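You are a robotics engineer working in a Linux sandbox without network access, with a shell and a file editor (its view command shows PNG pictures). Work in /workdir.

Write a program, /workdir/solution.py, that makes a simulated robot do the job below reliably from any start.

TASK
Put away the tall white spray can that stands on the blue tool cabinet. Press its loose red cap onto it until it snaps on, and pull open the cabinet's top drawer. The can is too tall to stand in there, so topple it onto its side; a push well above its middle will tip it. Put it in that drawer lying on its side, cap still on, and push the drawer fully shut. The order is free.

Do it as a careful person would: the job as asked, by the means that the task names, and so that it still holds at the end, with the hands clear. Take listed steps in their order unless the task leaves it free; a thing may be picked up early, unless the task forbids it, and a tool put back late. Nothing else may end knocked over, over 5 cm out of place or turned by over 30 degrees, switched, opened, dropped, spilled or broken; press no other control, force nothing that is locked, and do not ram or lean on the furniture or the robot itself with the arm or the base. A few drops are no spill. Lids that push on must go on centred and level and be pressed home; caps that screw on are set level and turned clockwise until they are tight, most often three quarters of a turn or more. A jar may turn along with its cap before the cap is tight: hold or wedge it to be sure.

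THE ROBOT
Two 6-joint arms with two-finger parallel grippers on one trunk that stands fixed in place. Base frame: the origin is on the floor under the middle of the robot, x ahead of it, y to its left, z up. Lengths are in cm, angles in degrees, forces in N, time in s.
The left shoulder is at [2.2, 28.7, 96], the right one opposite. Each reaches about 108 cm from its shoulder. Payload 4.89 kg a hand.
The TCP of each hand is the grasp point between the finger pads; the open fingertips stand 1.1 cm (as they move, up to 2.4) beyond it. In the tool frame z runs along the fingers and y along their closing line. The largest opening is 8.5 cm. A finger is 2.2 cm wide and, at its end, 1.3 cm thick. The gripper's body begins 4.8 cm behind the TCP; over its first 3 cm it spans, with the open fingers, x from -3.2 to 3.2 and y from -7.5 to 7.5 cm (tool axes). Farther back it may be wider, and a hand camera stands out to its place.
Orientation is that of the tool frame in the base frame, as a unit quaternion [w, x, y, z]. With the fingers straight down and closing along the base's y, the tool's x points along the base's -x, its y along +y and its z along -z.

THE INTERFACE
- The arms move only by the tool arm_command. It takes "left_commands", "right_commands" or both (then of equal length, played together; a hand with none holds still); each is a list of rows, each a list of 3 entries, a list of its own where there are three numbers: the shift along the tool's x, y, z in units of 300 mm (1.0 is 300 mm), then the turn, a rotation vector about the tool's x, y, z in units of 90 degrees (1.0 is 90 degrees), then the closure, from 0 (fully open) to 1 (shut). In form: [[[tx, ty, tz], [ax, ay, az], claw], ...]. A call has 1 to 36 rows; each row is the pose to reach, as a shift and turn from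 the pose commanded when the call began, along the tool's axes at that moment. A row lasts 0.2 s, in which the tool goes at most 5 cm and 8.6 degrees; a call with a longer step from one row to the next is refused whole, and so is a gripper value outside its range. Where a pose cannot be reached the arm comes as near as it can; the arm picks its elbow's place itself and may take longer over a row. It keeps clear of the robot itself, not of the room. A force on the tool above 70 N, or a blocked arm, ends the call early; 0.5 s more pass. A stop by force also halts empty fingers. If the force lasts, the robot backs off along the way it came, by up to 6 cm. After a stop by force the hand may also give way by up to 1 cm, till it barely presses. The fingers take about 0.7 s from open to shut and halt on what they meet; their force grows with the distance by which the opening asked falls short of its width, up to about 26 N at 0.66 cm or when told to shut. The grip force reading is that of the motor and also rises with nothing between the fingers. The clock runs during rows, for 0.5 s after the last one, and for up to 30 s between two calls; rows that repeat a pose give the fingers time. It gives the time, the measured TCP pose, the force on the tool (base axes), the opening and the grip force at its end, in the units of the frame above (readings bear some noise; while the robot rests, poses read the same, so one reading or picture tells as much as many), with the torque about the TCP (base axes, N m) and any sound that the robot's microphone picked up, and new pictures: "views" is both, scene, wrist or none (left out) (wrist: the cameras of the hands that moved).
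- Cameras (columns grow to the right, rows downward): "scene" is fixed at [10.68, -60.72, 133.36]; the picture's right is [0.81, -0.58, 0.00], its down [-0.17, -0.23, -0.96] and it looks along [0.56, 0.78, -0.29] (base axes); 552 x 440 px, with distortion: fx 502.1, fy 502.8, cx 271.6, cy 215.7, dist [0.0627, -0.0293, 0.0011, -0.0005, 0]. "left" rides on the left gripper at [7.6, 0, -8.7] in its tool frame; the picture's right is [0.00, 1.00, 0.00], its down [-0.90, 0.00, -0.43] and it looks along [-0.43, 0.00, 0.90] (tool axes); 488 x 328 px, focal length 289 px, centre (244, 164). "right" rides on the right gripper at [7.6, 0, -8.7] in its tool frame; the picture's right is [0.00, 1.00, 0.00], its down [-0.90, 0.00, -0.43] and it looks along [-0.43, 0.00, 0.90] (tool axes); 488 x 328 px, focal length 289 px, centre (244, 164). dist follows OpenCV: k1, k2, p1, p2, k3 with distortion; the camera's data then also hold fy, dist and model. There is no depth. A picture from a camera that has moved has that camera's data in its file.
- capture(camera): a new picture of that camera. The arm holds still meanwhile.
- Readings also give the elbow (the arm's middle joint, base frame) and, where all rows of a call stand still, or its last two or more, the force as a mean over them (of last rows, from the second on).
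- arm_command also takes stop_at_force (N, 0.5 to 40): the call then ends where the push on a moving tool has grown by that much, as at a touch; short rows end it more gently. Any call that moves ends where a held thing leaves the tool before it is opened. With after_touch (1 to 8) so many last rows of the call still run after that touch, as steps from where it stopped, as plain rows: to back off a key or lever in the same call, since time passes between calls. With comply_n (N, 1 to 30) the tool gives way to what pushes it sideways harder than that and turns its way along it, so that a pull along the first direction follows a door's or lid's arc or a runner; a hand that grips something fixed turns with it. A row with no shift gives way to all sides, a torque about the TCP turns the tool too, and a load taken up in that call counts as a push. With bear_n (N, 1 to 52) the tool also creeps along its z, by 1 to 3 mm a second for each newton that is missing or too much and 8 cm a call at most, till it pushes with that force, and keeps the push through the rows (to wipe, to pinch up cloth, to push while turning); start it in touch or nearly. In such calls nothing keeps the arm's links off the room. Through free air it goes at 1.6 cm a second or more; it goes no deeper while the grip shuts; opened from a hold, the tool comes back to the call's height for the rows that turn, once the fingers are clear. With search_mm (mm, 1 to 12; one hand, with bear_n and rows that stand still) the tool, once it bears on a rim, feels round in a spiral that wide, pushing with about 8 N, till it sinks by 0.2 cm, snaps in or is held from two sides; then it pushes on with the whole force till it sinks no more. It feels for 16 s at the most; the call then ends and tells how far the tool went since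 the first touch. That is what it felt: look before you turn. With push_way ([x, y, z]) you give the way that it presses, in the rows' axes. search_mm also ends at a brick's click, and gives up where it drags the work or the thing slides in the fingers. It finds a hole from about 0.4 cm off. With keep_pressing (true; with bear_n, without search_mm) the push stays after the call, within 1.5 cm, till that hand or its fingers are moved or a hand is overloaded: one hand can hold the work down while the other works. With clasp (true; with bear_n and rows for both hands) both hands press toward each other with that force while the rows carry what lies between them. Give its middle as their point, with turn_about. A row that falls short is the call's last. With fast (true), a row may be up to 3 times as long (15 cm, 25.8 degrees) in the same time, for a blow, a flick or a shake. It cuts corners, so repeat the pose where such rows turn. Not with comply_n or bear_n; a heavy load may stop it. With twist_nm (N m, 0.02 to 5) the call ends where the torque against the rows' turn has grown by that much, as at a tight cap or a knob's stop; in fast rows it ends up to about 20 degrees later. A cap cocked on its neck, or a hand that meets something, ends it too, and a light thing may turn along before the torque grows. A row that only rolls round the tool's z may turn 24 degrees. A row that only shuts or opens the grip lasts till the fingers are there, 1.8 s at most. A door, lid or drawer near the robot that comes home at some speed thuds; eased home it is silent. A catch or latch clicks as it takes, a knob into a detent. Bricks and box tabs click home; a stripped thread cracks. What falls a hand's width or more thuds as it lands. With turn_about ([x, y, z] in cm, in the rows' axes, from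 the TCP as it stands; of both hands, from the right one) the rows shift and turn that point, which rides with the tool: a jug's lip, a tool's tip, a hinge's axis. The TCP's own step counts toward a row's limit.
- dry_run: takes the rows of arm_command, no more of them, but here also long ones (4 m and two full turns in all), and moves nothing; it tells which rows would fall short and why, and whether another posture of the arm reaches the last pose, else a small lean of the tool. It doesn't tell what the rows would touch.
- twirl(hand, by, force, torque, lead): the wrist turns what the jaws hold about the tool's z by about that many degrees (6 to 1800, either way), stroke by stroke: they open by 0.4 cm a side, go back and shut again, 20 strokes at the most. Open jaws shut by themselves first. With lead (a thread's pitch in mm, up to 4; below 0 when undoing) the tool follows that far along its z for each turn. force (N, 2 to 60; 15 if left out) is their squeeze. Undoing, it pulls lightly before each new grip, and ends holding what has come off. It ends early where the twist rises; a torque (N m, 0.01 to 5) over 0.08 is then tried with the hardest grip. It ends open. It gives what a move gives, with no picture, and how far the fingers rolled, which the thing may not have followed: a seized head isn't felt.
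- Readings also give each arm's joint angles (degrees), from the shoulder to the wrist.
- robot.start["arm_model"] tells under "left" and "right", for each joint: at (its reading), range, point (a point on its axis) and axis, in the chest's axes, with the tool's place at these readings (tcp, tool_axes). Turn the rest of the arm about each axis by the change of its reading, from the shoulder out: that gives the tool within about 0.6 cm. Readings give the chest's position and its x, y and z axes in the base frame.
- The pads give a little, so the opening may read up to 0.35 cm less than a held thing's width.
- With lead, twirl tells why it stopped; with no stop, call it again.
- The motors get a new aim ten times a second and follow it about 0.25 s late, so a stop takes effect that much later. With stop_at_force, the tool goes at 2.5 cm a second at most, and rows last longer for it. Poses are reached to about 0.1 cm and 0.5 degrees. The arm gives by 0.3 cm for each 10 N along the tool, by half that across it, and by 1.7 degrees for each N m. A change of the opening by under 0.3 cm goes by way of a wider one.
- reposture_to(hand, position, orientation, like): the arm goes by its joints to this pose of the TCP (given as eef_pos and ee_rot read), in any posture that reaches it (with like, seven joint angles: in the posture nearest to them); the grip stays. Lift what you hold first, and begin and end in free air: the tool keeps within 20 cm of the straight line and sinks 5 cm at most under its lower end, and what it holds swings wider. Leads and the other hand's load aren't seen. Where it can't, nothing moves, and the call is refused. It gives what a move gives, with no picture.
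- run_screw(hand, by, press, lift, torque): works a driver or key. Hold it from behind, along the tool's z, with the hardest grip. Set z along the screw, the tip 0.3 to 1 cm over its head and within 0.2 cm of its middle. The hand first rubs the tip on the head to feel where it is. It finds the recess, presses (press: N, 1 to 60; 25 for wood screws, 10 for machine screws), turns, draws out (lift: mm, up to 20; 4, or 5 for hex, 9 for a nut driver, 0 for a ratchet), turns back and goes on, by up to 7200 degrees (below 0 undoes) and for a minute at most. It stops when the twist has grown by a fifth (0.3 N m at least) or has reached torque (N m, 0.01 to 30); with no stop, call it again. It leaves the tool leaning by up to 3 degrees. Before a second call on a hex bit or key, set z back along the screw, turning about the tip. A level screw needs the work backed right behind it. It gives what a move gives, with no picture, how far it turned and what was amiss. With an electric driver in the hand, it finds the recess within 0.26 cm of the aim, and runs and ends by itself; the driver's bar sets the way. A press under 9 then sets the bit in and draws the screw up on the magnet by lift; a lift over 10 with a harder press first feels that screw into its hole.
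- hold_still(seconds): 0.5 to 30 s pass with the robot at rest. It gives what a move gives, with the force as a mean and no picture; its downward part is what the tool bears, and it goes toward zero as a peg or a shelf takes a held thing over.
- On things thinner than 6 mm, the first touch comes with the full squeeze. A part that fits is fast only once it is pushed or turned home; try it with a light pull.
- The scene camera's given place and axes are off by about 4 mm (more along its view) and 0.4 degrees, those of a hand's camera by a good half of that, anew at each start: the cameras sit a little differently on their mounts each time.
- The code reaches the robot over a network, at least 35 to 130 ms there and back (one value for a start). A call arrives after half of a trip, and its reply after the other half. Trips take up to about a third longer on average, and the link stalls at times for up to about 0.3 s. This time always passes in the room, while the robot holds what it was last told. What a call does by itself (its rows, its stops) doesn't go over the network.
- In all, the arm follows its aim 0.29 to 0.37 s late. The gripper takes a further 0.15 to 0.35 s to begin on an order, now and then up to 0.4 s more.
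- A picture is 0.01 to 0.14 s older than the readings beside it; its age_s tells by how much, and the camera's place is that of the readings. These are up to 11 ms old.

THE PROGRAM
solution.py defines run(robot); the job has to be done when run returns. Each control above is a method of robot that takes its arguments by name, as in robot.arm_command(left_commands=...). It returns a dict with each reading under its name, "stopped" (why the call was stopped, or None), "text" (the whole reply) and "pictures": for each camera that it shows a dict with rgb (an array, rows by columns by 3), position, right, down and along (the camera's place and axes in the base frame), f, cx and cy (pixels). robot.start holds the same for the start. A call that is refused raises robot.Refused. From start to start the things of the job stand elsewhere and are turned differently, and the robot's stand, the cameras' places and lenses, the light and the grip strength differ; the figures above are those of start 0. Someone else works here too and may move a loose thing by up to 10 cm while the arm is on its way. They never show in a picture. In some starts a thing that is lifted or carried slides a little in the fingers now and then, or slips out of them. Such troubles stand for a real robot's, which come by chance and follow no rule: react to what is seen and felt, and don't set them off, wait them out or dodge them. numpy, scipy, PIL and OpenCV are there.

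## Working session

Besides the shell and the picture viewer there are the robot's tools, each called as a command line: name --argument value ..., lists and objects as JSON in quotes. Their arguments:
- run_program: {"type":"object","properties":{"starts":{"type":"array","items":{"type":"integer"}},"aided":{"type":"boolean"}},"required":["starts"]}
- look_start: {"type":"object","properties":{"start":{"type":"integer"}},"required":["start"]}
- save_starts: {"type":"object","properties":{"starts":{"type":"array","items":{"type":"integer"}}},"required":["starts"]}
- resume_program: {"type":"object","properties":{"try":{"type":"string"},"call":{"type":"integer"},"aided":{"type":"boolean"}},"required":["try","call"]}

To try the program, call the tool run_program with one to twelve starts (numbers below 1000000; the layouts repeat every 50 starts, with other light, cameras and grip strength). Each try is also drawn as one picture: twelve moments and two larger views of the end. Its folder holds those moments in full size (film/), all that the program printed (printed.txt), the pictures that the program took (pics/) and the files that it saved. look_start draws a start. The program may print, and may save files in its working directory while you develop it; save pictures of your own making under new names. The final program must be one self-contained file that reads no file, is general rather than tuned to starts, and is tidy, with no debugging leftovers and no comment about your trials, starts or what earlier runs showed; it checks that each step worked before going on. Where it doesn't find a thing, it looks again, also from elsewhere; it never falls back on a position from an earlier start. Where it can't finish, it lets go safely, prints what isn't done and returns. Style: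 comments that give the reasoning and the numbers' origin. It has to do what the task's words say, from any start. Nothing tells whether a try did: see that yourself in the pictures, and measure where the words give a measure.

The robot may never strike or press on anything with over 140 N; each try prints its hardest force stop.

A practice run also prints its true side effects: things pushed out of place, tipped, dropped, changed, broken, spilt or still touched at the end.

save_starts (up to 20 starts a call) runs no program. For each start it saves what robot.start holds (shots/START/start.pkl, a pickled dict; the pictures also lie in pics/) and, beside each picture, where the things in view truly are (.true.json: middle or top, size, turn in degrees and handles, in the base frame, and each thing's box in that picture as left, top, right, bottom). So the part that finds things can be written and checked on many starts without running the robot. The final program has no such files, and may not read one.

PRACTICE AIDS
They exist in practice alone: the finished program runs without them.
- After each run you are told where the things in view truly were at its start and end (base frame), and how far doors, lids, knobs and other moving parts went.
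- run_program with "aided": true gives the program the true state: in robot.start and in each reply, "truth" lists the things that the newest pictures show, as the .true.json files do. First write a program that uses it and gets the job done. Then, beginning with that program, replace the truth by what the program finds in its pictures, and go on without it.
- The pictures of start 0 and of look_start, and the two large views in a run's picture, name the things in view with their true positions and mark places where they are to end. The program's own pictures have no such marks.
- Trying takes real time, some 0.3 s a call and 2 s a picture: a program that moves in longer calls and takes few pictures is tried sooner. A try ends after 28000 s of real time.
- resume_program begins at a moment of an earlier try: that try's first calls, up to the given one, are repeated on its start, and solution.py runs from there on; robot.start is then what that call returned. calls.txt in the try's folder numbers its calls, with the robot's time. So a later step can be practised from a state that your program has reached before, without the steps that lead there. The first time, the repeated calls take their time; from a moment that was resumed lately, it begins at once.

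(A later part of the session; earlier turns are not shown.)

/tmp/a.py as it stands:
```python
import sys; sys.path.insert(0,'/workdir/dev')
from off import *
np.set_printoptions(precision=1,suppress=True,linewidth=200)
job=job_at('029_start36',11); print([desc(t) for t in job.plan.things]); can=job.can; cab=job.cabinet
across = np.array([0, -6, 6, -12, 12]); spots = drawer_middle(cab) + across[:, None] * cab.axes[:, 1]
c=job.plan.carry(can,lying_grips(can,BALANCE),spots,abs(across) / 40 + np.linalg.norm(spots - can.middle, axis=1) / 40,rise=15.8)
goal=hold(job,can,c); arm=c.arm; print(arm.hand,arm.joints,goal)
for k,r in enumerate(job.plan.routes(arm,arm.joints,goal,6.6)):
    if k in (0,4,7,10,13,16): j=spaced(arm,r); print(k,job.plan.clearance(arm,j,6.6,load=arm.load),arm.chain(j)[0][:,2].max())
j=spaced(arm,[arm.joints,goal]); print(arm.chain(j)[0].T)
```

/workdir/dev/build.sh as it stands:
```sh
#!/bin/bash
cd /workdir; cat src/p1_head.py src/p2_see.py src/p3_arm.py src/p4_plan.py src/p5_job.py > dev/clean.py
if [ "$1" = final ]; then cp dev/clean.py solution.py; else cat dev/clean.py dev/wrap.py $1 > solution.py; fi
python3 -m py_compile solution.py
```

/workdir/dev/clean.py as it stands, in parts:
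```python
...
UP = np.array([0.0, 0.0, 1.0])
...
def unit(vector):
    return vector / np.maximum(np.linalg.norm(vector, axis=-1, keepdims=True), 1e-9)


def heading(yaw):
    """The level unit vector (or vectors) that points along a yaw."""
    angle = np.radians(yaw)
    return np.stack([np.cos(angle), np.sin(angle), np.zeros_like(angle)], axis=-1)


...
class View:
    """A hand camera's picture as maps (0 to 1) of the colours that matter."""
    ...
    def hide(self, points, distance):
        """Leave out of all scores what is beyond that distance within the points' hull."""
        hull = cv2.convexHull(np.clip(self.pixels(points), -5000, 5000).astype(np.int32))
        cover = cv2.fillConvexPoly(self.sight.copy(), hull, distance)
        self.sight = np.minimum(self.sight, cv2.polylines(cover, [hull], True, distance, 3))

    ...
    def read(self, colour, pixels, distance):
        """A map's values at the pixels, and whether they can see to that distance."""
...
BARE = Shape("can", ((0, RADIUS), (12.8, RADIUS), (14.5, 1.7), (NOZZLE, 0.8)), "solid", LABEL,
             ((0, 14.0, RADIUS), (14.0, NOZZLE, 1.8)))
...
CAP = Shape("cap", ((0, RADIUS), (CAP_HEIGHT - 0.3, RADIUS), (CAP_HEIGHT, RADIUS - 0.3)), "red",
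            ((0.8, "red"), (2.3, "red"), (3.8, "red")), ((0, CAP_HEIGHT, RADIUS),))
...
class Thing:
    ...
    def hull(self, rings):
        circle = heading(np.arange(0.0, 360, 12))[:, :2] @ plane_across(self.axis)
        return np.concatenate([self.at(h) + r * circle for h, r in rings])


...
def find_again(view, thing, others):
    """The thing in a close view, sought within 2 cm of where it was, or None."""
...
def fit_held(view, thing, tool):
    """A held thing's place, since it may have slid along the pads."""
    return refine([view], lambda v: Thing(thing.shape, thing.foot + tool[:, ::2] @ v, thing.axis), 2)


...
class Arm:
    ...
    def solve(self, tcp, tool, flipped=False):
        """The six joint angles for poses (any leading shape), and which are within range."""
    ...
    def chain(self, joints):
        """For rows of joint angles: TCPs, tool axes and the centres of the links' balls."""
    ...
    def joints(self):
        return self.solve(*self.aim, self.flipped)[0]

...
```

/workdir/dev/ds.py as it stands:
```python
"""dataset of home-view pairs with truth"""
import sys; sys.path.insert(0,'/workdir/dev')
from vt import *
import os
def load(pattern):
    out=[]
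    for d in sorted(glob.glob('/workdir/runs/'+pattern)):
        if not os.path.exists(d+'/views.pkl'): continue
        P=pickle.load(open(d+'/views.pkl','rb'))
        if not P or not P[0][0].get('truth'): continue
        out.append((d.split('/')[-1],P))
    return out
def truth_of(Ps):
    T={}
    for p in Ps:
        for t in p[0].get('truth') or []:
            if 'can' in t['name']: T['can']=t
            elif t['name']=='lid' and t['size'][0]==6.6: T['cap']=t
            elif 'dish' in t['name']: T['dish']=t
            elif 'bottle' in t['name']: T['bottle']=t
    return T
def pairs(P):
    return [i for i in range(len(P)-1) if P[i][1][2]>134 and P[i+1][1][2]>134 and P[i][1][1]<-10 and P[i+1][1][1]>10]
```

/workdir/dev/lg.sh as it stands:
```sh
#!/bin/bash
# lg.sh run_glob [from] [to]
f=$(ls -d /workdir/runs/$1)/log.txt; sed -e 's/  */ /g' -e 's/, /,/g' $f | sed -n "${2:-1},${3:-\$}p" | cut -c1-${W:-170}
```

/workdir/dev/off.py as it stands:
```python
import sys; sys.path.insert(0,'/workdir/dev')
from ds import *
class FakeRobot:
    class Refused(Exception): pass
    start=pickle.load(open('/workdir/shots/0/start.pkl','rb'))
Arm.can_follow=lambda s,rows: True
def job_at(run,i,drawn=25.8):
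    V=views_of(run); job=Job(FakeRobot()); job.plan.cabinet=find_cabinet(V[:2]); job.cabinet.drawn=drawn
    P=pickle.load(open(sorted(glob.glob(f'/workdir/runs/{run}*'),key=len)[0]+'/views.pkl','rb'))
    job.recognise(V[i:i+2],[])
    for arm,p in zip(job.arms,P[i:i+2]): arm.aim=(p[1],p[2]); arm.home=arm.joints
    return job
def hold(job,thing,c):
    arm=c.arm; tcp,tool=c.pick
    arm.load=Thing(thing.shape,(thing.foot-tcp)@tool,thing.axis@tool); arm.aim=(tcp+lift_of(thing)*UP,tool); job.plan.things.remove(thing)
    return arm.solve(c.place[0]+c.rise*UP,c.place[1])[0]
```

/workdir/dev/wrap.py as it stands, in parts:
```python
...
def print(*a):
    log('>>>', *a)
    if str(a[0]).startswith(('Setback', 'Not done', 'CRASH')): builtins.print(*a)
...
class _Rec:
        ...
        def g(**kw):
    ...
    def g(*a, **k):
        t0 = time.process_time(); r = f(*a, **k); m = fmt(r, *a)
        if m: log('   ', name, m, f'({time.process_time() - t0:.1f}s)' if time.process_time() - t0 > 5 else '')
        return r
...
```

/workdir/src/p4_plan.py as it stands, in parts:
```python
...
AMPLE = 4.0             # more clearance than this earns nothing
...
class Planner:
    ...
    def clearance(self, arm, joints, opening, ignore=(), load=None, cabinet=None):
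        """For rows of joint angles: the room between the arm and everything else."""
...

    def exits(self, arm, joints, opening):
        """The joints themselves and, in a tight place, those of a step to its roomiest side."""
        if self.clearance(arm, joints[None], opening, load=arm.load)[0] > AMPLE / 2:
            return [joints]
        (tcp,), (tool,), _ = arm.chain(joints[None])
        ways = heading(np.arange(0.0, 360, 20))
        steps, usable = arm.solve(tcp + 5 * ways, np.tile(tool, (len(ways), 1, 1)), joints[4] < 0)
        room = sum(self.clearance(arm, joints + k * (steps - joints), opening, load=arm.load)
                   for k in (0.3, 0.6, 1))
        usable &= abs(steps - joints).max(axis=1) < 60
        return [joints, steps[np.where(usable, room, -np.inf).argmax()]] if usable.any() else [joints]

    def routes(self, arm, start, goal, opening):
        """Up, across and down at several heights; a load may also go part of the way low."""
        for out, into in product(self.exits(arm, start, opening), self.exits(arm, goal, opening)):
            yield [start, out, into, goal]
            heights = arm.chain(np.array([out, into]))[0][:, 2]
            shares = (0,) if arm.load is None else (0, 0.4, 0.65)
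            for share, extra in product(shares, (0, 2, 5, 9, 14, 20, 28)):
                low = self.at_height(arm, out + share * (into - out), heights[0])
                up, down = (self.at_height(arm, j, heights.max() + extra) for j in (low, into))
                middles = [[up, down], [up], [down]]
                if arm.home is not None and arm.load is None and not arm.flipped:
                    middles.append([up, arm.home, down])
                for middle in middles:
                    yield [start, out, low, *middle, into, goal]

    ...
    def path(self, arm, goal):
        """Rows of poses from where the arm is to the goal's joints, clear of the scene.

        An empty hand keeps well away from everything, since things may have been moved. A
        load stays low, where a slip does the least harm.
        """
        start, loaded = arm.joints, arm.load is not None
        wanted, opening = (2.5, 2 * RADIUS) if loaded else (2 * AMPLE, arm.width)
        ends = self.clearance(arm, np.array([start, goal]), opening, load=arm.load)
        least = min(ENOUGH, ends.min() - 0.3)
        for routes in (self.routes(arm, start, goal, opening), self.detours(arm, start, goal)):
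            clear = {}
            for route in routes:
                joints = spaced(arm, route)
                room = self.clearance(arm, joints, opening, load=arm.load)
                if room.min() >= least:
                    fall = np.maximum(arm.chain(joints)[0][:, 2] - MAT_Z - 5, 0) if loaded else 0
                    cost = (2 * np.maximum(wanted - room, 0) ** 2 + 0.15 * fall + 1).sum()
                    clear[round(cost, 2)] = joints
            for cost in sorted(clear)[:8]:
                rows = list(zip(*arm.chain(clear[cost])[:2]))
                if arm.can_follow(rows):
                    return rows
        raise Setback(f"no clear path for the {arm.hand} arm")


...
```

```bash
cd /workdir; python3 - <<'E'
def rep(a,b):
    global s
    assert s.count(a)==1,(a,s.count(a)); s=s.replace(a,b)
p='src/p4_plan.py'; s=open(p).read()
rep('''        """Up, across and down at several heights; a load may also go part of the way low."""
        for out, into in product(self.exits(arm, start, opening), self.exits(arm, goal, opening)):
            yield [start, out, into, goal]
''','''        """Direct, bowed to a side, or up, across and down; a load may go part of the way low."""
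        for out, into in product(self.exits(arm, start, opening), self.exits(arm, goal, opening)):
            yield [start, out, into, goal]
            if arm.load is not None:
                for via in self.sidesteps(arm, (out + into) / 2, 90):
                    yield [start, out, via, into, goal]
''')
i=s.index("    def exits("); j=s.index("    def routes(")
s=s[:i]+'''    def sidesteps(self, arm, joints, spacing):
        """Joints for the same tool axes 5 cm aside, in directions so many degrees apart."""
        (tcp,), (tool,), _ = arm.chain(joints[None])
        ways = heading(np.arange(0.0, 360, spacing))
        steps, usable = arm.solve(tcp + 5 * ways, np.tile(tool, (len(ways), 1, 1)), joints[4] < 0)
        return steps[usable & (abs(steps - joints).max(axis=1) < 60)]

    def exits(self, arm, joints, opening):
        """The joints themselves and, in a tight place, those of a step to its roomiest side."""
        steps = self.sidesteps(arm, joints, 20)
        if len(steps) == 0 or self.clearance(arm, joints[None], opening, load=arm.load) > AMPLE / 2:
            return [joints]
        room = sum(self.clearance(arm, joints + k * (steps - joints), opening, load=arm.load)
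                   for k in (0.3, 0.6, 1))
        return [joints, steps[room.argmax()]]

'''+s[j:]
rep("0.15 * fall","0.25 * fall")
open(p,'w').write(s)
E
dev/build.sh; cat >> /tmp/a.py <<'E'
print(np.array([r[0] for r in job.plan.path(arm,goal)]).T)
E
python3 /tmp/a.py | tail -3; dev/lg.sh 026_start13 | grep -E "can\[" | head -8 | cut -c1-150; grep -h -o "top 1[0-9.]*" runs/029_*/log.txt | sort | tr '\n' ' ' | sed 's/top //g'
```

```text
[[ 70.4  66.9  63.3  59.6  55.8  52.1  48.3  44.4  40.5  36.6]
 [ -1.3  -0.5  -0.    0.3   0.3   2.1   3.6   4.7   5.6   6.2]
 [104.3 104.8 105.1 105.2 105.1 104.9 104.7 104.4 104.1 103.7]]
2 r4 [46.2,-16.0,135.9] can[74.7,8.9,104.1]t0 lid[55.0,-9.6,98.3]t0
40 r21 [74.7,7.6,112.8] w6.6 TOUCH 4 can[74.7,8.5,104.1]t0 lid[74.7,8.0,112.0]t0
60 l2 [74.6,8.4,113.8] w6.6 can[74.6,8.5,106.5]t0 lid[74.6,8.5,113.7]t0
62 l2 [79.2,10.7,113.9] w6.6 6 can[79.1,10.8,106.6]t0 lid[79.1,10.8,113.8]t0
63 l12 [79.2,10.6,111.4] w6.6 TOUCH 4 can[79.2,10.7,104.1]t0 lid[79.2,10.7,111.3]t0
97 l22 [79.3,6.7,113.0] w2.5 8 ['heard: thud'] can[80.6,2.8,99.3]t90 lid[81.6,-4.4,99.3]t90
108 r1 [80.9,2.7,98.8] w6.5 can[80.9,2.9,99.3]t90 lid[81.9,-4.3,99.3]t90
109 r4 [80.9,2.7,103.7] w6.5 can[80.8,2.9,104.2]t90 lid[81.8,-4.2,104.2]t90
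103.9 104.2 104.3 104.4 104.4 104.5 105.3 106.3 108.9 114.4 114.4 114.4 114.4 114.8 114.8 117.7 117.7 118.7 118.7 118.7 118.7 118.7 118.7 118.7 118.8 119.3 121.7 123.7 123.7 123.9 125.7 125.7 
```

```bash
cd /workdir; cat > dev/seat.py <<'E'
import sys; sys.path.insert(0,'/workdir/dev')
from ds import *
np.set_printoptions(precision=1,suppress=True,linewidth=200)
def seat_views(pattern):
    for n,P in load(pattern):
        for i,p in enumerate(P):
            T=truth_of([p])
            if 5.95<p[3]<7 and 'cap' in T and 'can' in T and T['cap']['centre'][2]>112: yield n,i,p,T
if __name__=='__main__':
  E=[]
  for n,i,p,T in seat_views(sys.argv[1]):
    v=View(*p); tcp,tool=p[1],p[2]
    cap=Thing(CAP,tcp-3.0*UP,UP); can=Thing(BARE,np.array(T['can']['centre'][:2]+[96.])+[0.3,0.2,0],UP)
    f=fit_held(v,cap,tool); v.hide(f.hull(CAP.corners),0.0); g=find_again(v,can,[])
    x=unit(tool[:,0]*[1,1,0]); A=np.array([x,np.cross(UP,x),UP])
    e0=A@(cap.middle-T['cap']['centre']); ec=A@(f.middle-T['cap']['centre']); eg=A@(g.middle-T['can']['centre'])
    E.append(np.r_[e0,ec,eg[:2],(eg-ec)[:2]])
    if np.hypot(*(eg-ec)[:2])>0.55: print(n[4:],f'tilt {np.degrees(np.arccos(-tool[2,2])):.0f}',T['cap']['tilt'],'nominal',e0,'cap',ec,'can',eg[:2],f'{f.score:.2f} {g.score:.2f}')
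  E=np.array(E); np.set_printoptions(precision=2); print(len(E),E.mean(0),'\n',E.std(0))
E
python3 dev/seat.py '02[6-9]*'
```

```text
24 [ 0.01  0.01  0.06 -0.02  0.01  0.06 -0.08 -0.01 -0.06 -0.02] 
 [0.25 0.03 0.11 0.24 0.03 0.32 0.21 0.13 0.17 0.14]
```

```bash
cd /workdir; dev/lg.sh 026_start13 | grep -B6 -A3 "^40 r21" | cut -c1-150; echo; for r in runs/02[6-9]*; do grep -A3 fit_held $r/log.txt | grep TOUCH | grep -o "lid\[[^]]*\]t[0-9]*" | awk -F, '{printf "%s ", $3}'; done
```

```text
 path 15 rows,top 125.7 
37 r15 [74.7,8.7,116.5] w6.6 6 lid[74.7,9.0,115.7]t0
38 capture right v6 
 fit_held CAP[74.7,8.6,115.8]s0.00 -> CAP[74.7,9.7,114.9]s0.86 
 find_again BARE[74.6,8.7,104.1]s0.62 -> BARE[74.7,8.7,104.1]s0.63 
39 r1 [74.6,7.7,117.5] w6.6 lid[74.7,8.1,116.7]t0
40 r21 [74.7,7.6,112.8] w6.6 TOUCH 4 can[74.7,8.5,104.1]t0 lid[74.7,8.0,112.0]t0
41 r1 [74.7,7.7,112.8] lid[74.7,8.5,111.4]t0
42 r4 [74.6,2.5,120.2] 
44 r1 [74.6,3.5,118.7] 

 111.6]t0  112.0]t0  111.4]t0  111.4]t0  111.4]t0  111.4]t0  111.4]t0  111.4]t0  111.4]t0  112.3]t7  111.4]t0  111.4]t0  111.4]t0  111.4]t0  111.5]t0  111.4]t0  111.4]t0  111.4]t1  111.4]t0  111.4]t0  111.4]t0  111.5]t0  111.5]t1  111.4]t0 
```

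```bash
cd /workdir; ls; ls dev; wc -l src/*.py; cat dev/build.sh; cat src/p1_head.py src/p2_see.py
```

```text
__pycache__
dev
pics
runs
shots
solution.py
src
start0
base.py
build.sh
cam.py
chk.py
clean.py
clean_old.py
ctx.sh
ds.py
e1.py
e2.py
e3.py
e4.py
e5.py
e6.py
e7.py
ev.py
lg.sh
log.txt
m1.png
m2.png
mont.py
off.py
seat.py
show.sh
src_v1
tab.py
tv.py
vt.py
wrap.py
x1.py
x2.py
  110 src/p1_head.py
  385 src/p2_see.py
  216 src/p3_arm.py
  334 src/p4_plan.py
  615 src/p5_job.py
 1660 total
#!/bin/bash
cd /workdir; cat src/p1_head.py src/p2_see.py src/p3_arm.py src/p4_plan.py src/p5_job.py > dev/clean.py
if [ "$1" = final ]; then cp dev/clean.py solution.py; else cat dev/clean.py dev/wrap.py $1 > solution.py; fi
python3 -m py_compile solution.py
"""Cap the spray can, topple it, lay it in the tool cabinet's top drawer and shut that.

The hand cameras find the cabinet by its blue rim and the loose things by their outlines.
Each grip is chosen from many candidates with a model of the arms and of what is in the
way. Each step looks before it touches and checks afterwards; after a mishap the program
looks at the whole top again and goes on from what it finds there.

Lengths are in cm, angles in degrees, forces in N; places are in the base frame.
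"""
import math
from copy import copy
from dataclasses import dataclass
from itertools import product

import cv2
import numpy as np
from scipy.spatial.transform import Rotation

# The cabinet, measured by triangulation and by touch. Its own frame has the origin at the
# middle of the mat's front edge, u running into the cabinet and v to the left.
MAT_Z = 96.0            # the rubber mat on top
RIM_Z = 96.9            # the blue rim round the mat
RIM_WIDTH = 0.9
MAT_DEPTH = 43.7
MAT_HALF = 33.2
FRONT_U = -1.0          # face of the shut drawer
LIP_U = -4.3            # front of the handle, an L-section whose lip hangs down
LIP_Z = 91.6            # middle of the lip
LIP_HEIGHT = 2.4
DRAWER_Z = 85.2         # the drawer's floor
DRAWER_TOP = 92.8
DRAWER_HALF = 29.5      # inside

# The loose things, measured in the same way.
RADIUS = 3.3            # of the can and of its cap
CAP_HEIGHT = 4.6
SEAT = 13.0             # the snapped-on cap's edge over the can's foot
NOZZLE = 16.2           # height of the bare can
CAN_HEIGHT = SEAT + CAP_HEIGHT
BALANCE = 7.8           # the can's centre of mass over its foot: it tips at a 23 degree lean

UP = np.array([0.0, 0.0, 1.0])
HANDS = ("right", "left")


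class Setback(Exception):
    """A step did not go as planned; a fresh look may still save the job."""


def unit(vector):
    return vector / np.maximum(np.linalg.norm(vector, axis=-1, keepdims=True), 1e-9)


def heading(yaw):
    """The level unit vector (or vectors) that points along a yaw."""
    angle = np.radians(yaw)
    return np.stack([np.cos(angle), np.sin(angle), np.zeros_like(angle)], axis=-1)


def yaw_of(vector):
    return math.degrees(math.atan2(vector[1], vector[0]))


def turn(axis, angle):
    return Rotation.from_rotvec(np.radians(angle) * np.asarray(axis, float)).as_matrix()


def plane_across(axis):
    """Two unit vectors at right angles to the axis and to each other."""
    first = unit(np.cross(axis, [0.36, 0.48, 0.8]))
    return np.array([first, np.cross(axis, first)])


def ramp(value, low, high):
    return np.clip((value - low) / (high - low), 0.0, 1.0)


def box_gap(beyond):
    """Distance to a box, from how far a point is beyond its faces along each axis."""
    return np.linalg.norm(np.maximum(beyond, 0), axis=-1) + np.minimum(beyond.max(axis=-1), 0)


def tool_axes(yaw, tilt=0.0):
    """The tool with its jaws level and its camera looking along the yaw.

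    At tilt 0 the fingers point down; a positive tilt swings them forward along the yaw.
    """
    return turn(UP, yaw) @ turn([0, -1, 0], tilt) @ np.diag([-1.0, 1.0, -1.0])


def tip_reach(opening):
    """How far the fingertips stand beyond the TCP: 1.1 when open, 2.4 when shut."""
    return 2.4 - 1.3 * (opening / 8.5) ** 2


@dataclass
class Cabinet:
    origin: np.ndarray      # on the floor
    yaw: float              # of the direction u
    drawn: float = 0.0      # how far the top drawer stands out

    @property
    def axes(self):
        return turn(UP, self.yaw)

    def place(self, u, v, z):
        return self.origin + np.stack(np.broadcast_arrays(u, v, z), axis=-1) @ self.axes.T

    def local(self, points):
        return (points - self.origin) @ self.axes


# ---------------------------------------------------------------------------- seeing

SURE = 0.46             # a right fit scores 0.5 to 0.95, one on the wrong thing up to 0.4


class View:
    """A hand camera's picture as maps (0 to 1) of the colours that matter."""

    def __init__(self, picture, tcp, tool, opening):
        self.eye = np.array(picture["position"], float)
        self.axes = np.array([picture[k] for k in ("right", "down", "along")], float)
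        self.focal = picture["f"]
        self.middle = np.array([picture["cx"], picture["cy"]]) - 0.5   # as array indices
        rgb = cv2.GaussianBlur(picture["rgb"].astype(np.float32), (0, 0), 0.6)
        r, g, b = cv2.split(rgb)
        # Ratios, so that brightness and colour cast matter little. The cap's red stands at
        # 0.5 to 0.75 and the rim's blue near 0.6; orange has far more green than blue.
        excess = r - np.maximum(g, b)
        red = (ramp(excess / (r + 20), 0.22, 0.42) * ramp(excess, 12, 35)
               * ramp((g - b) / (r + 20), 0.24, 0.14))
        blue = ramp((b - r) / (b + 20), 0.18, 0.38)
        # The mat and the black fingers always fill the darkest third of the picture. The
        # label and the steel are over twice as bright as they, even in the shade.
        grey = rgb.mean(axis=2)
        pale = ramp(grey / np.percentile(grey, 20), 1.7, 2.5) * (1 - red) * (1 - blue)
        self.maps = {"red": red, "blue": blue, "pale": pale, "solid": red + pale,
                     "dark": np.clip(1 - red - blue - pale, 0, 1)}
        self.sight = np.full(grey.shape, 1000, np.float32)     # how far each pixel can see
        for side in (-1, 1):
            self.hide_finger(tcp, tool, opening, side)

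    def hide_finger(self, tcp, tool, opening, side):
        tip, inner = tip_reach(opening), opening / 2
        pad = product((-1.2, 1.2), (inner - 0.1, inner + 1.4), (tip - 0.3, tip - 4.0))
        link = product((-1.6, 1.6), (inner + 0.4, inner + 3.2), (tip - 3.6, tip - 6.5))
        for box in (pad, link):
            self.hide(tcp + (np.array(list(box)) * [1, side, 1]) @ tool.T, 0.0)

    def hide(self, points, distance):
        """Leave out of all scores what is beyond that distance within the points' hull."""
        hull = cv2.convexHull(np.clip(self.pixels(points), -5000, 5000).astype(np.int32))
        cover = cv2.fillConvexPoly(self.sight.copy(), hull, distance)
        self.sight = np.minimum(self.sight, cv2.polylines(cover, [hull], True, distance, 3))

    def past(self, things):
        """A copy of the view in which the things hide their own place and what is behind."""
        other = copy(self)
        for thing in things:
            other.hide(thing.hull(thing.shape.corners), self.distance(thing.middle) - RADIUS - 1)
        return other

    def distance(self, points):
        """From the camera, measured level: so all of an upright thing is equally far."""
        return np.linalg.norm((points - self.eye)[..., :2], axis=-1)

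    def pixels(self, points):
        seen = (points - self.eye) @ self.axes.T
        return self.middle + self.focal * seen[..., :2] / np.maximum(seen[..., 2:], 0.05)

    def read(self, colour, pixels, distance):
        """A map's values at the pixels, and whether they can see to that distance."""
        flat = pixels.reshape(-1, 2).astype(np.float32)
        # remap takes at most 32767 columns, so the list is folded into rows.
        folded = np.resize(flat, (-(-len(flat) // 256), 256, 2))
        values, sight = (
            cv2.remap(image, folded, None, blend).ravel()[:len(flat)].reshape(pixels.shape[:-1])
            for image, blend in ((self.maps[colour], cv2.INTER_LINEAR), (self.sight, cv2.INTER_NEAREST)))
        return values, (sight > distance).astype(np.float32)

    def sample(self, colour, points):
        return self.read(colour, self.pixels(points), self.distance(points))


def rim_sides():
    """For each side of the mat: points along it (u, v) and its outward normal."""
    along = np.linspace(0.04, 0.96, 40)
    across, deep, one = (2 * along - 1) * MAT_HALF, along * MAT_DEPTH, np.ones(40)
    return [(np.c_[0 * one, across], (-1, 0)), (np.c_[MAT_DEPTH * one, across], (1, 0)),
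            (np.c_[deep, MAT_HALF * one], (0, 1)), (np.c_[deep, -MAT_HALF * one], (0, -1))]


def find_cabinet(views):
    """The cabinet, as a blue rectangle with a dark inside, or None."""
    # A plan of the room at the rim's height, 1 cm to a pixel.
    xs, ys = np.arange(-40.0, 200), np.arange(-120.0, 120)
    plane = np.stack(np.broadcast_arrays(xs[None], ys[:, None], RIM_Z), axis=-1)
    plans = {}
    for colour in ("blue", "dark"):
        values = np.max([np.prod(view.sample(colour, plane), axis=0) for view in views], axis=0)
        plans[colour] = cv2.dilate(values, np.ones((3, 3))) if colour == "blue" else values
    best, cabinet = 0.0, None
    for yaw in range(-66, 67, 2):
        axes, total = turn(UP, yaw)[:2, :2], 0.0
        for colour, offset in (("blue", 0.5), ("dark", -3.0)):
            spots = np.concatenate([p + offset * np.array(n) for p, n in rim_sides()]) @ axes.T
            stencil = np.zeros((121, 121), np.float32)
            np.add.at(stencil, tuple(np.rint(spots[:, ::-1] + 60).astype(int).T), 0.5 / len(spots))
            total = total + cv2.matchTemplate(plans[colour], stencil, cv2.TM_CCORR)
        row, column = np.unravel_index(total.argmax(), total.shape)
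        if total.max() > best:
            best, cabinet = total.max(), Cabinet(np.array([xs[column + 60], ys[row + 60], 0]), yaw)
    if best < 0.55:
        return None
    for span in (3.0, 1.5, 1.0):
        cabinet = cabinet and fit_rim(views, cabinet, span)
    return cabinet


def fit_rim(views, cabinet, span):
    """Shift and turn the cabinet onto the edges from mat to rim, sought within the span."""
    offsets = np.linspace(-span, span, 61)
    rows, misses = [], []
    for view, (spots, normal) in product(views, rim_sides()):
        normal = np.array(normal)
        # From outside the rim's top hides the mat's edge; from inside its foot is seen.
        outside = (cabinet.local(view.eye)[:2] - spots[0]) @ normal > 0
        lines = spots[:, None] + offsets[:, None] * normal
        points = cabinet.place(lines[..., 0], lines[..., 1], RIM_Z if outside else MAT_Z)
        blue, clear = view.sample("blue", points)
        dark, _ = view.sample("dark", points)
        for spot, b, d, c in zip(spots, blue, dark, clear):
            first = np.argmax(b > 0.5)
            if c.min() > 0.9 and first > 3 and d[:first].mean() > 0.7:
                rows.append([*normal, spot[0] * normal[1] - spot[1] * normal[0]])
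                misses.append(offsets[first] - span / 60)
    rows, misses = np.array(rows).reshape(-1, 3), np.array(misses)
    if np.abs(rows[:, :2]).sum(axis=0).min() < 15:
        return None
    weight = np.ones(len(misses))
    for _ in range(5):
        shift = np.linalg.lstsq(rows * weight[:, None], misses * weight, rcond=None)[0]
        weight = 1 / np.hypot(1, (rows @ shift - misses) / 0.3)
    return Cabinet(cabinet.place(shift[0], shift[1], 0.0), cabinet.yaw + math.degrees(shift[2]))


@dataclass(frozen=True)
class Shape:
    """A round thing: its outline as (height, radius) rings and the colours of its side."""
    name: str
    rings: tuple
    colour: str         # the map in which the whole thing stands out from the mat
    bands: tuple        # (height, map)
    bulk: tuple         # (bottom, top, radius) of the cylinders that the hands keep out of

    @property
    def length(self):
        return self.rings[-1][0]

    @property
    def corners(self):
        """Rings round all of its bulk."""
        return [(h, r + 0.2) for bottom, top, r in self.bulk for h in (bottom, top)]


LABEL = ((0.9, "red"), (2.7, "pale"), (4.0, "pale"), (6.5, "pale"), (9.0, "pale"), (11.5, "pale"))
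BARE = Shape("can", ((0, RADIUS), (12.8, RADIUS), (14.5, 1.7), (NOZZLE, 0.8)), "solid", LABEL,
             ((0, 14.0, RADIUS), (14.0, NOZZLE, 1.8)))
CAPPED = Shape("can", ((0, RADIUS), (CAN_HEIGHT - 0.3, RADIUS), (CAN_HEIGHT, RADIUS - 0.3)), "solid",
               LABEL + ((14.0, "red"), (15.3, "red"), (16.6, "red")), ((0, CAN_HEIGHT, RADIUS),))
CAP = Shape("cap", ((0, RADIUS), (CAP_HEIGHT - 0.3, RADIUS), (CAP_HEIGHT, RADIUS - 0.3)), "red",
            ((0.8, "red"), (2.3, "red"), (3.8, "red")), ((0, CAP_HEIGHT, RADIUS),))
# The dish's outer wall mirrors the mat and the oil bottle is as black as the mat, so the
# one is known by its mouth and the other by its small red screw cap. The bottle's bulk
# takes in its 11.7 by 5.8 body however that is turned.
DISH = Shape("dish", ((4.0, 7.4), (4.2, 7.4)), "pale", ((4.1, "pale"),), ((0, 4.2, 7.5),))
BOTTLE = Shape("bottle", ((20.4, 2.0), (22.6, 2.0)), "red", ((21.0, "red"), (22.0, "red")),
               ((0, 17.0, 6.2), (17.0, 19.5, 4.5), (19.5, 22.6, 2.2)))


@dataclass(eq=False)
class Thing:
    shape: Shape
    foot: np.ndarray
    axis: np.ndarray
    score: float = 0.0

    @property
    def upright(self):
        return self.axis[2] > 0.7

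    @property
    def lying(self):
        return abs(self.axis[2]) < 0.7

    @property
    def middle(self):
        return self.at(self.shape.length / 2)

    @property
    def spot(self):
        """The point of its support that is under its middle."""
        return self.middle - (RADIUS if self.lying else self.shape.length / 2) * UP

    @property
    def in_drawer(self):
        return self.spot[2] < DRAWER_TOP

    def reversed(self):
        return Thing(self.shape, self.at(self.shape.length), -self.axis, self.score)

    def at(self, height):
        return self.foot + height * self.axis

    def distance(self, points):
        """From the points to the thing's bulk; below 0 inside it."""
        offset = points - self.foot
        height = offset @ self.axis
        out = np.sqrt(np.maximum((offset ** 2).sum(axis=-1) - height ** 2, 0))
        gaps = [box_gap(np.stack([out - r, np.maximum(bottom - height, height - top)], axis=-1))
                for bottom, top, r in self.shape.bulk]
        return np.min(gaps, axis=0)

    def hull(self, rings):
        circle = heading(np.arange(0.0, 360, 12))[:, :2] @ plane_across(self.axis)
        return np.concatenate([self.at(h) + r * circle for h, r in rings])


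def colour_match(views, shape, feet, axes):
    """For many poses at once: how well the side's colours fit, less clutter beside it."""
    radius = shape.rings[0][1]
    angles = np.radians([-55, -20, 20, 55])[:, None]
    total, count = 0.0, 0.0
    for view in views:
        side = unit(np.cross(axes, view.eye - feet))[:, None]
        front = np.cross(side, axes[:, None])
        facing = 0.85 * radius * (np.cos(angles) * front + np.sin(angles) * side)
        beside = (radius + 1.2) * np.array([[-1], [1]]) * side
        for height, colour in shape.bands:
            centres = (feet + height * axes)[:, None]
            value, clear = view.sample(colour, centres + facing)
            total, count = total + (value * clear).sum(axis=1), count + clear.sum(axis=1)
            value, clear = view.sample(shape.colour, centres + beside)
            total = total - 0.7 * (value * clear).sum(axis=1)
    # Counting part of what is hidden as a miss favours poses that are seen in full.
    return total / (0.8 * count + 0.2 * len(angles) * len(shape.bands) * len(views))


def outline_match(views, thing, blur):
    """How sharply the thing's colour ends at its outline, within about `blur` cm."""
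    total, count = 0.0, 0.0
    for view in views:
        ring = cv2.convexHull(view.pixels(thing.hull(thing.shape.rings)).astype(np.float32))[:, 0]
        edges = np.roll(ring, -1, axis=0) - ring
        lengths = np.linalg.norm(edges, axis=1)
        ends = np.cumsum(lengths)
        stations = (np.arange(64) + 0.5) / 64 * ends[-1]
        edge = np.searchsorted(ends, stations)
        along = unit(edges[edge])
        spots = ring[edge] + along * (stations - ends[edge] + lengths[edge])[:, None]
        outward = along[:, ::-1] * [1, -1]
        reach = blur * view.focal / np.linalg.norm(thing.middle - view.eye) + 1.0
        steps = reach * np.array([-1, -0.6, -0.25, 0.25, 0.6, 1])[:, None, None]
        contrast = -1.0
        # Against the pale wall only a thing's red parts stand out.
        for colour in {thing.shape.colour, "red"}:
            value, clear = view.read(colour, spots + steps * outward, view.distance(thing.middle))
            contrast = np.maximum(contrast, value[:3].mean(axis=0) - value[3:].mean(axis=0))
        clear = clear.min(axis=0)
        total, count = total + contrast @ clear, count + clear.sum()
    return total / (0.85 * count + 0.15 * 64 * len(views))


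def refine(views, posed, freedoms, blurs=(1.0, 0.4, 0.15)):
    """Climb to the best outline. `posed` makes a Thing of so many numbers, each about in cm."""
    values = np.zeros(freedoms)
    moves = np.concatenate([np.eye(freedoms), -np.eye(freedoms)])
    for blur in blurs:
        best = outline_match(views, posed(values), blur)
        for _ in range(25):
            trials = values + 0.35 * blur * moves
            scores = [outline_match(views, posed(trial), blur) for trial in trials]
            if max(scores) <= best:
                break
            best, values = max(scores), trials[np.argmax(scores)]
    thing = posed(values)
    colours = colour_match(views, thing.shape, thing.foot[None], thing.axis[None])[0]
    thing.score = (outline_match(views, thing, 0.4) + colours) / 2
    return thing


def resting(shape, spot, yaw):
    """The thing at rest over a point of its support: upright, or lying along a yaw."""
    if yaw is None:
        return Thing(shape, spot, UP)
    axis = heading(yaw)
    return Thing(shape, spot + RADIUS * UP - shape.length / 2 * axis, axis)


def settle(views, shape, spot, yaw):
    """The best fit of a resting thing near the spot and the yaw."""
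    def posed(v):
        return resting(shape, spot + [v[0], v[1], 0], None if yaw is None else yaw + 8 * v[2])

    return refine(views, posed, 2 if yaw is None else 3)


def search(views, shape, spots, lying=False, others=()):
    """The best fit of a shape that rests over one of the spots, and not inside the others."""
    yaws = np.arange(0.0, 360, 15) if lying else [None]
    poses = [resting(shape, spots, yaw) for yaw in yaws]
    scores = np.array([colour_match(views, shape, p.foot, np.tile(p.axis, (len(spots), 1)))
                       for p in poses])
    for other, (pose, row), share in product(others, zip(poses, scores), (0.1, 0.5, 0.9)):
        row[other.distance(pose.at(share * shape.length)) < 0] = -1
    found = []
    for _ in range(4):
        k, i = np.unravel_index(scores.argmax(), scores.shape)
        if found and scores[k, i] < 0.3:
            break
        found.append(settle(views, shape, spots[i], yaws[k]))
        if np.linalg.norm(spots - found[-1].spot, axis=1).min() > 2.5:
            found[-1].score = 0.0       # it has strayed off its support
        # The next candidate must be elsewhere, or lie the other way round.
        alike = [not lying or heading(yaw) @ heading(yaws[k]) > 0 for yaw in yaws]
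        scores[np.ix_(alike, np.linalg.norm(spots - spots[i], axis=1) < 4)] = -1
    return max(found, key=lambda thing: thing.score)


def find_can(views, spots, others=()):
    """The can, capped or bare, standing or lying.

    The bare shape also fits the lower part of a capped can fairly well, whereas the capped
    shape trails by 0.25 on a bare can. Half of that is given to the capped one.
    """
    fits = [search(views, shape, spots, lying, others)
            for shape, lying in product((BARE, CAPPED), (False, True))]
    return max(fits, key=lambda can: can.score + 0.12 * (can.shape is CAPPED))


def find_cap(views, spots, axis):
    """The loose cap, standing or lying.

    Its mouth and its top look too much alike, so it is taken to point the way of the axis.
    """
    standing = search(views, CAP, spots)
    # Its outline is nearly a ball's, so a cap on its side is near the standing fit, and
    # every yaw has to be tried. The extra freedom alone is worth about 0.02.
    fits = [settle(views, CAP, standing.spot, yaw) for yaw in range(0, 180, 30)]
    cap = max([standing, *fits], key=lambda fit: fit.score - 0.02 * fit.lying)
    return cap if cap.axis @ axis >= 0 else cap.reversed()


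def grid(cabinet, u_from, u_to, half, z, step):
    u, v = np.meshgrid(np.arange(u_from, u_to, step), np.arange(-half, half, step))
    return cabinet.place(u.ravel(), v.ravel(), z)


def mat_spots(cabinet, step, margin=2.5):
    return grid(cabinet, margin, MAT_DEPTH - margin, MAT_HALF - margin, MAT_Z, step)


def drawer_spots(cabinet, step):
    """Its floor, as far in as one can see under the cabinet's top."""
    return grid(cabinet, FRONT_U + 4.5 - cabinet.drawn, 6, DRAWER_HALF - 2.5, DRAWER_Z, step)


def find_again(view, thing, others):
    """The thing in a close view, sought within 2 cm of where it was, or None."""
    views = [view.past(other for other in others if other is not thing and other.shape is not DISH)]
    if thing.shape is CAP:
        found = find_cap(views, thing.spot[None], thing.axis)
    else:
        found = settle(views, thing.shape, thing.spot, yaw_of(thing.axis) if thing.lying else None)
    near = np.linalg.norm(found.middle - thing.middle) < 2 and found.axis @ thing.axis > 0.94
    return found if near and found.score > 0.8 * SURE else None


def fit_held(view, thing, tool):
    """A held thing's place, since it may have slid along the pads."""
    return refine([view], lambda v: Thing(thing.shape, thing.foot + tool[:, ::2] @ v, thing.axis), 2)


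def measure_drawer(view, cabinet):
    """How far the top drawer stands out, or None: its handle is the first pale strip."""
    drawn = np.arange(-1.5, 39, 0.1)
    points = cabinet.place(FRONT_U - drawn, np.arange(-26.0, 27, 2)[:, None], DRAWER_TOP)
    pale, clear = view.sample("pale", points)
    # The middle value across the drawer is blind to the can, which covers a third at most.
    seen = clear.sum(axis=0) >= 8
    share = (pale * clear).sum(axis=0) / np.maximum(clear.sum(axis=0), 1)
    strip = np.convolve(seen & (share > 0.7), np.ones(15), "valid") == 15
    first = strip.argmax()
    return float(drawn[first]) if strip.any() and first > 0 and seen[first - 1] else None
```

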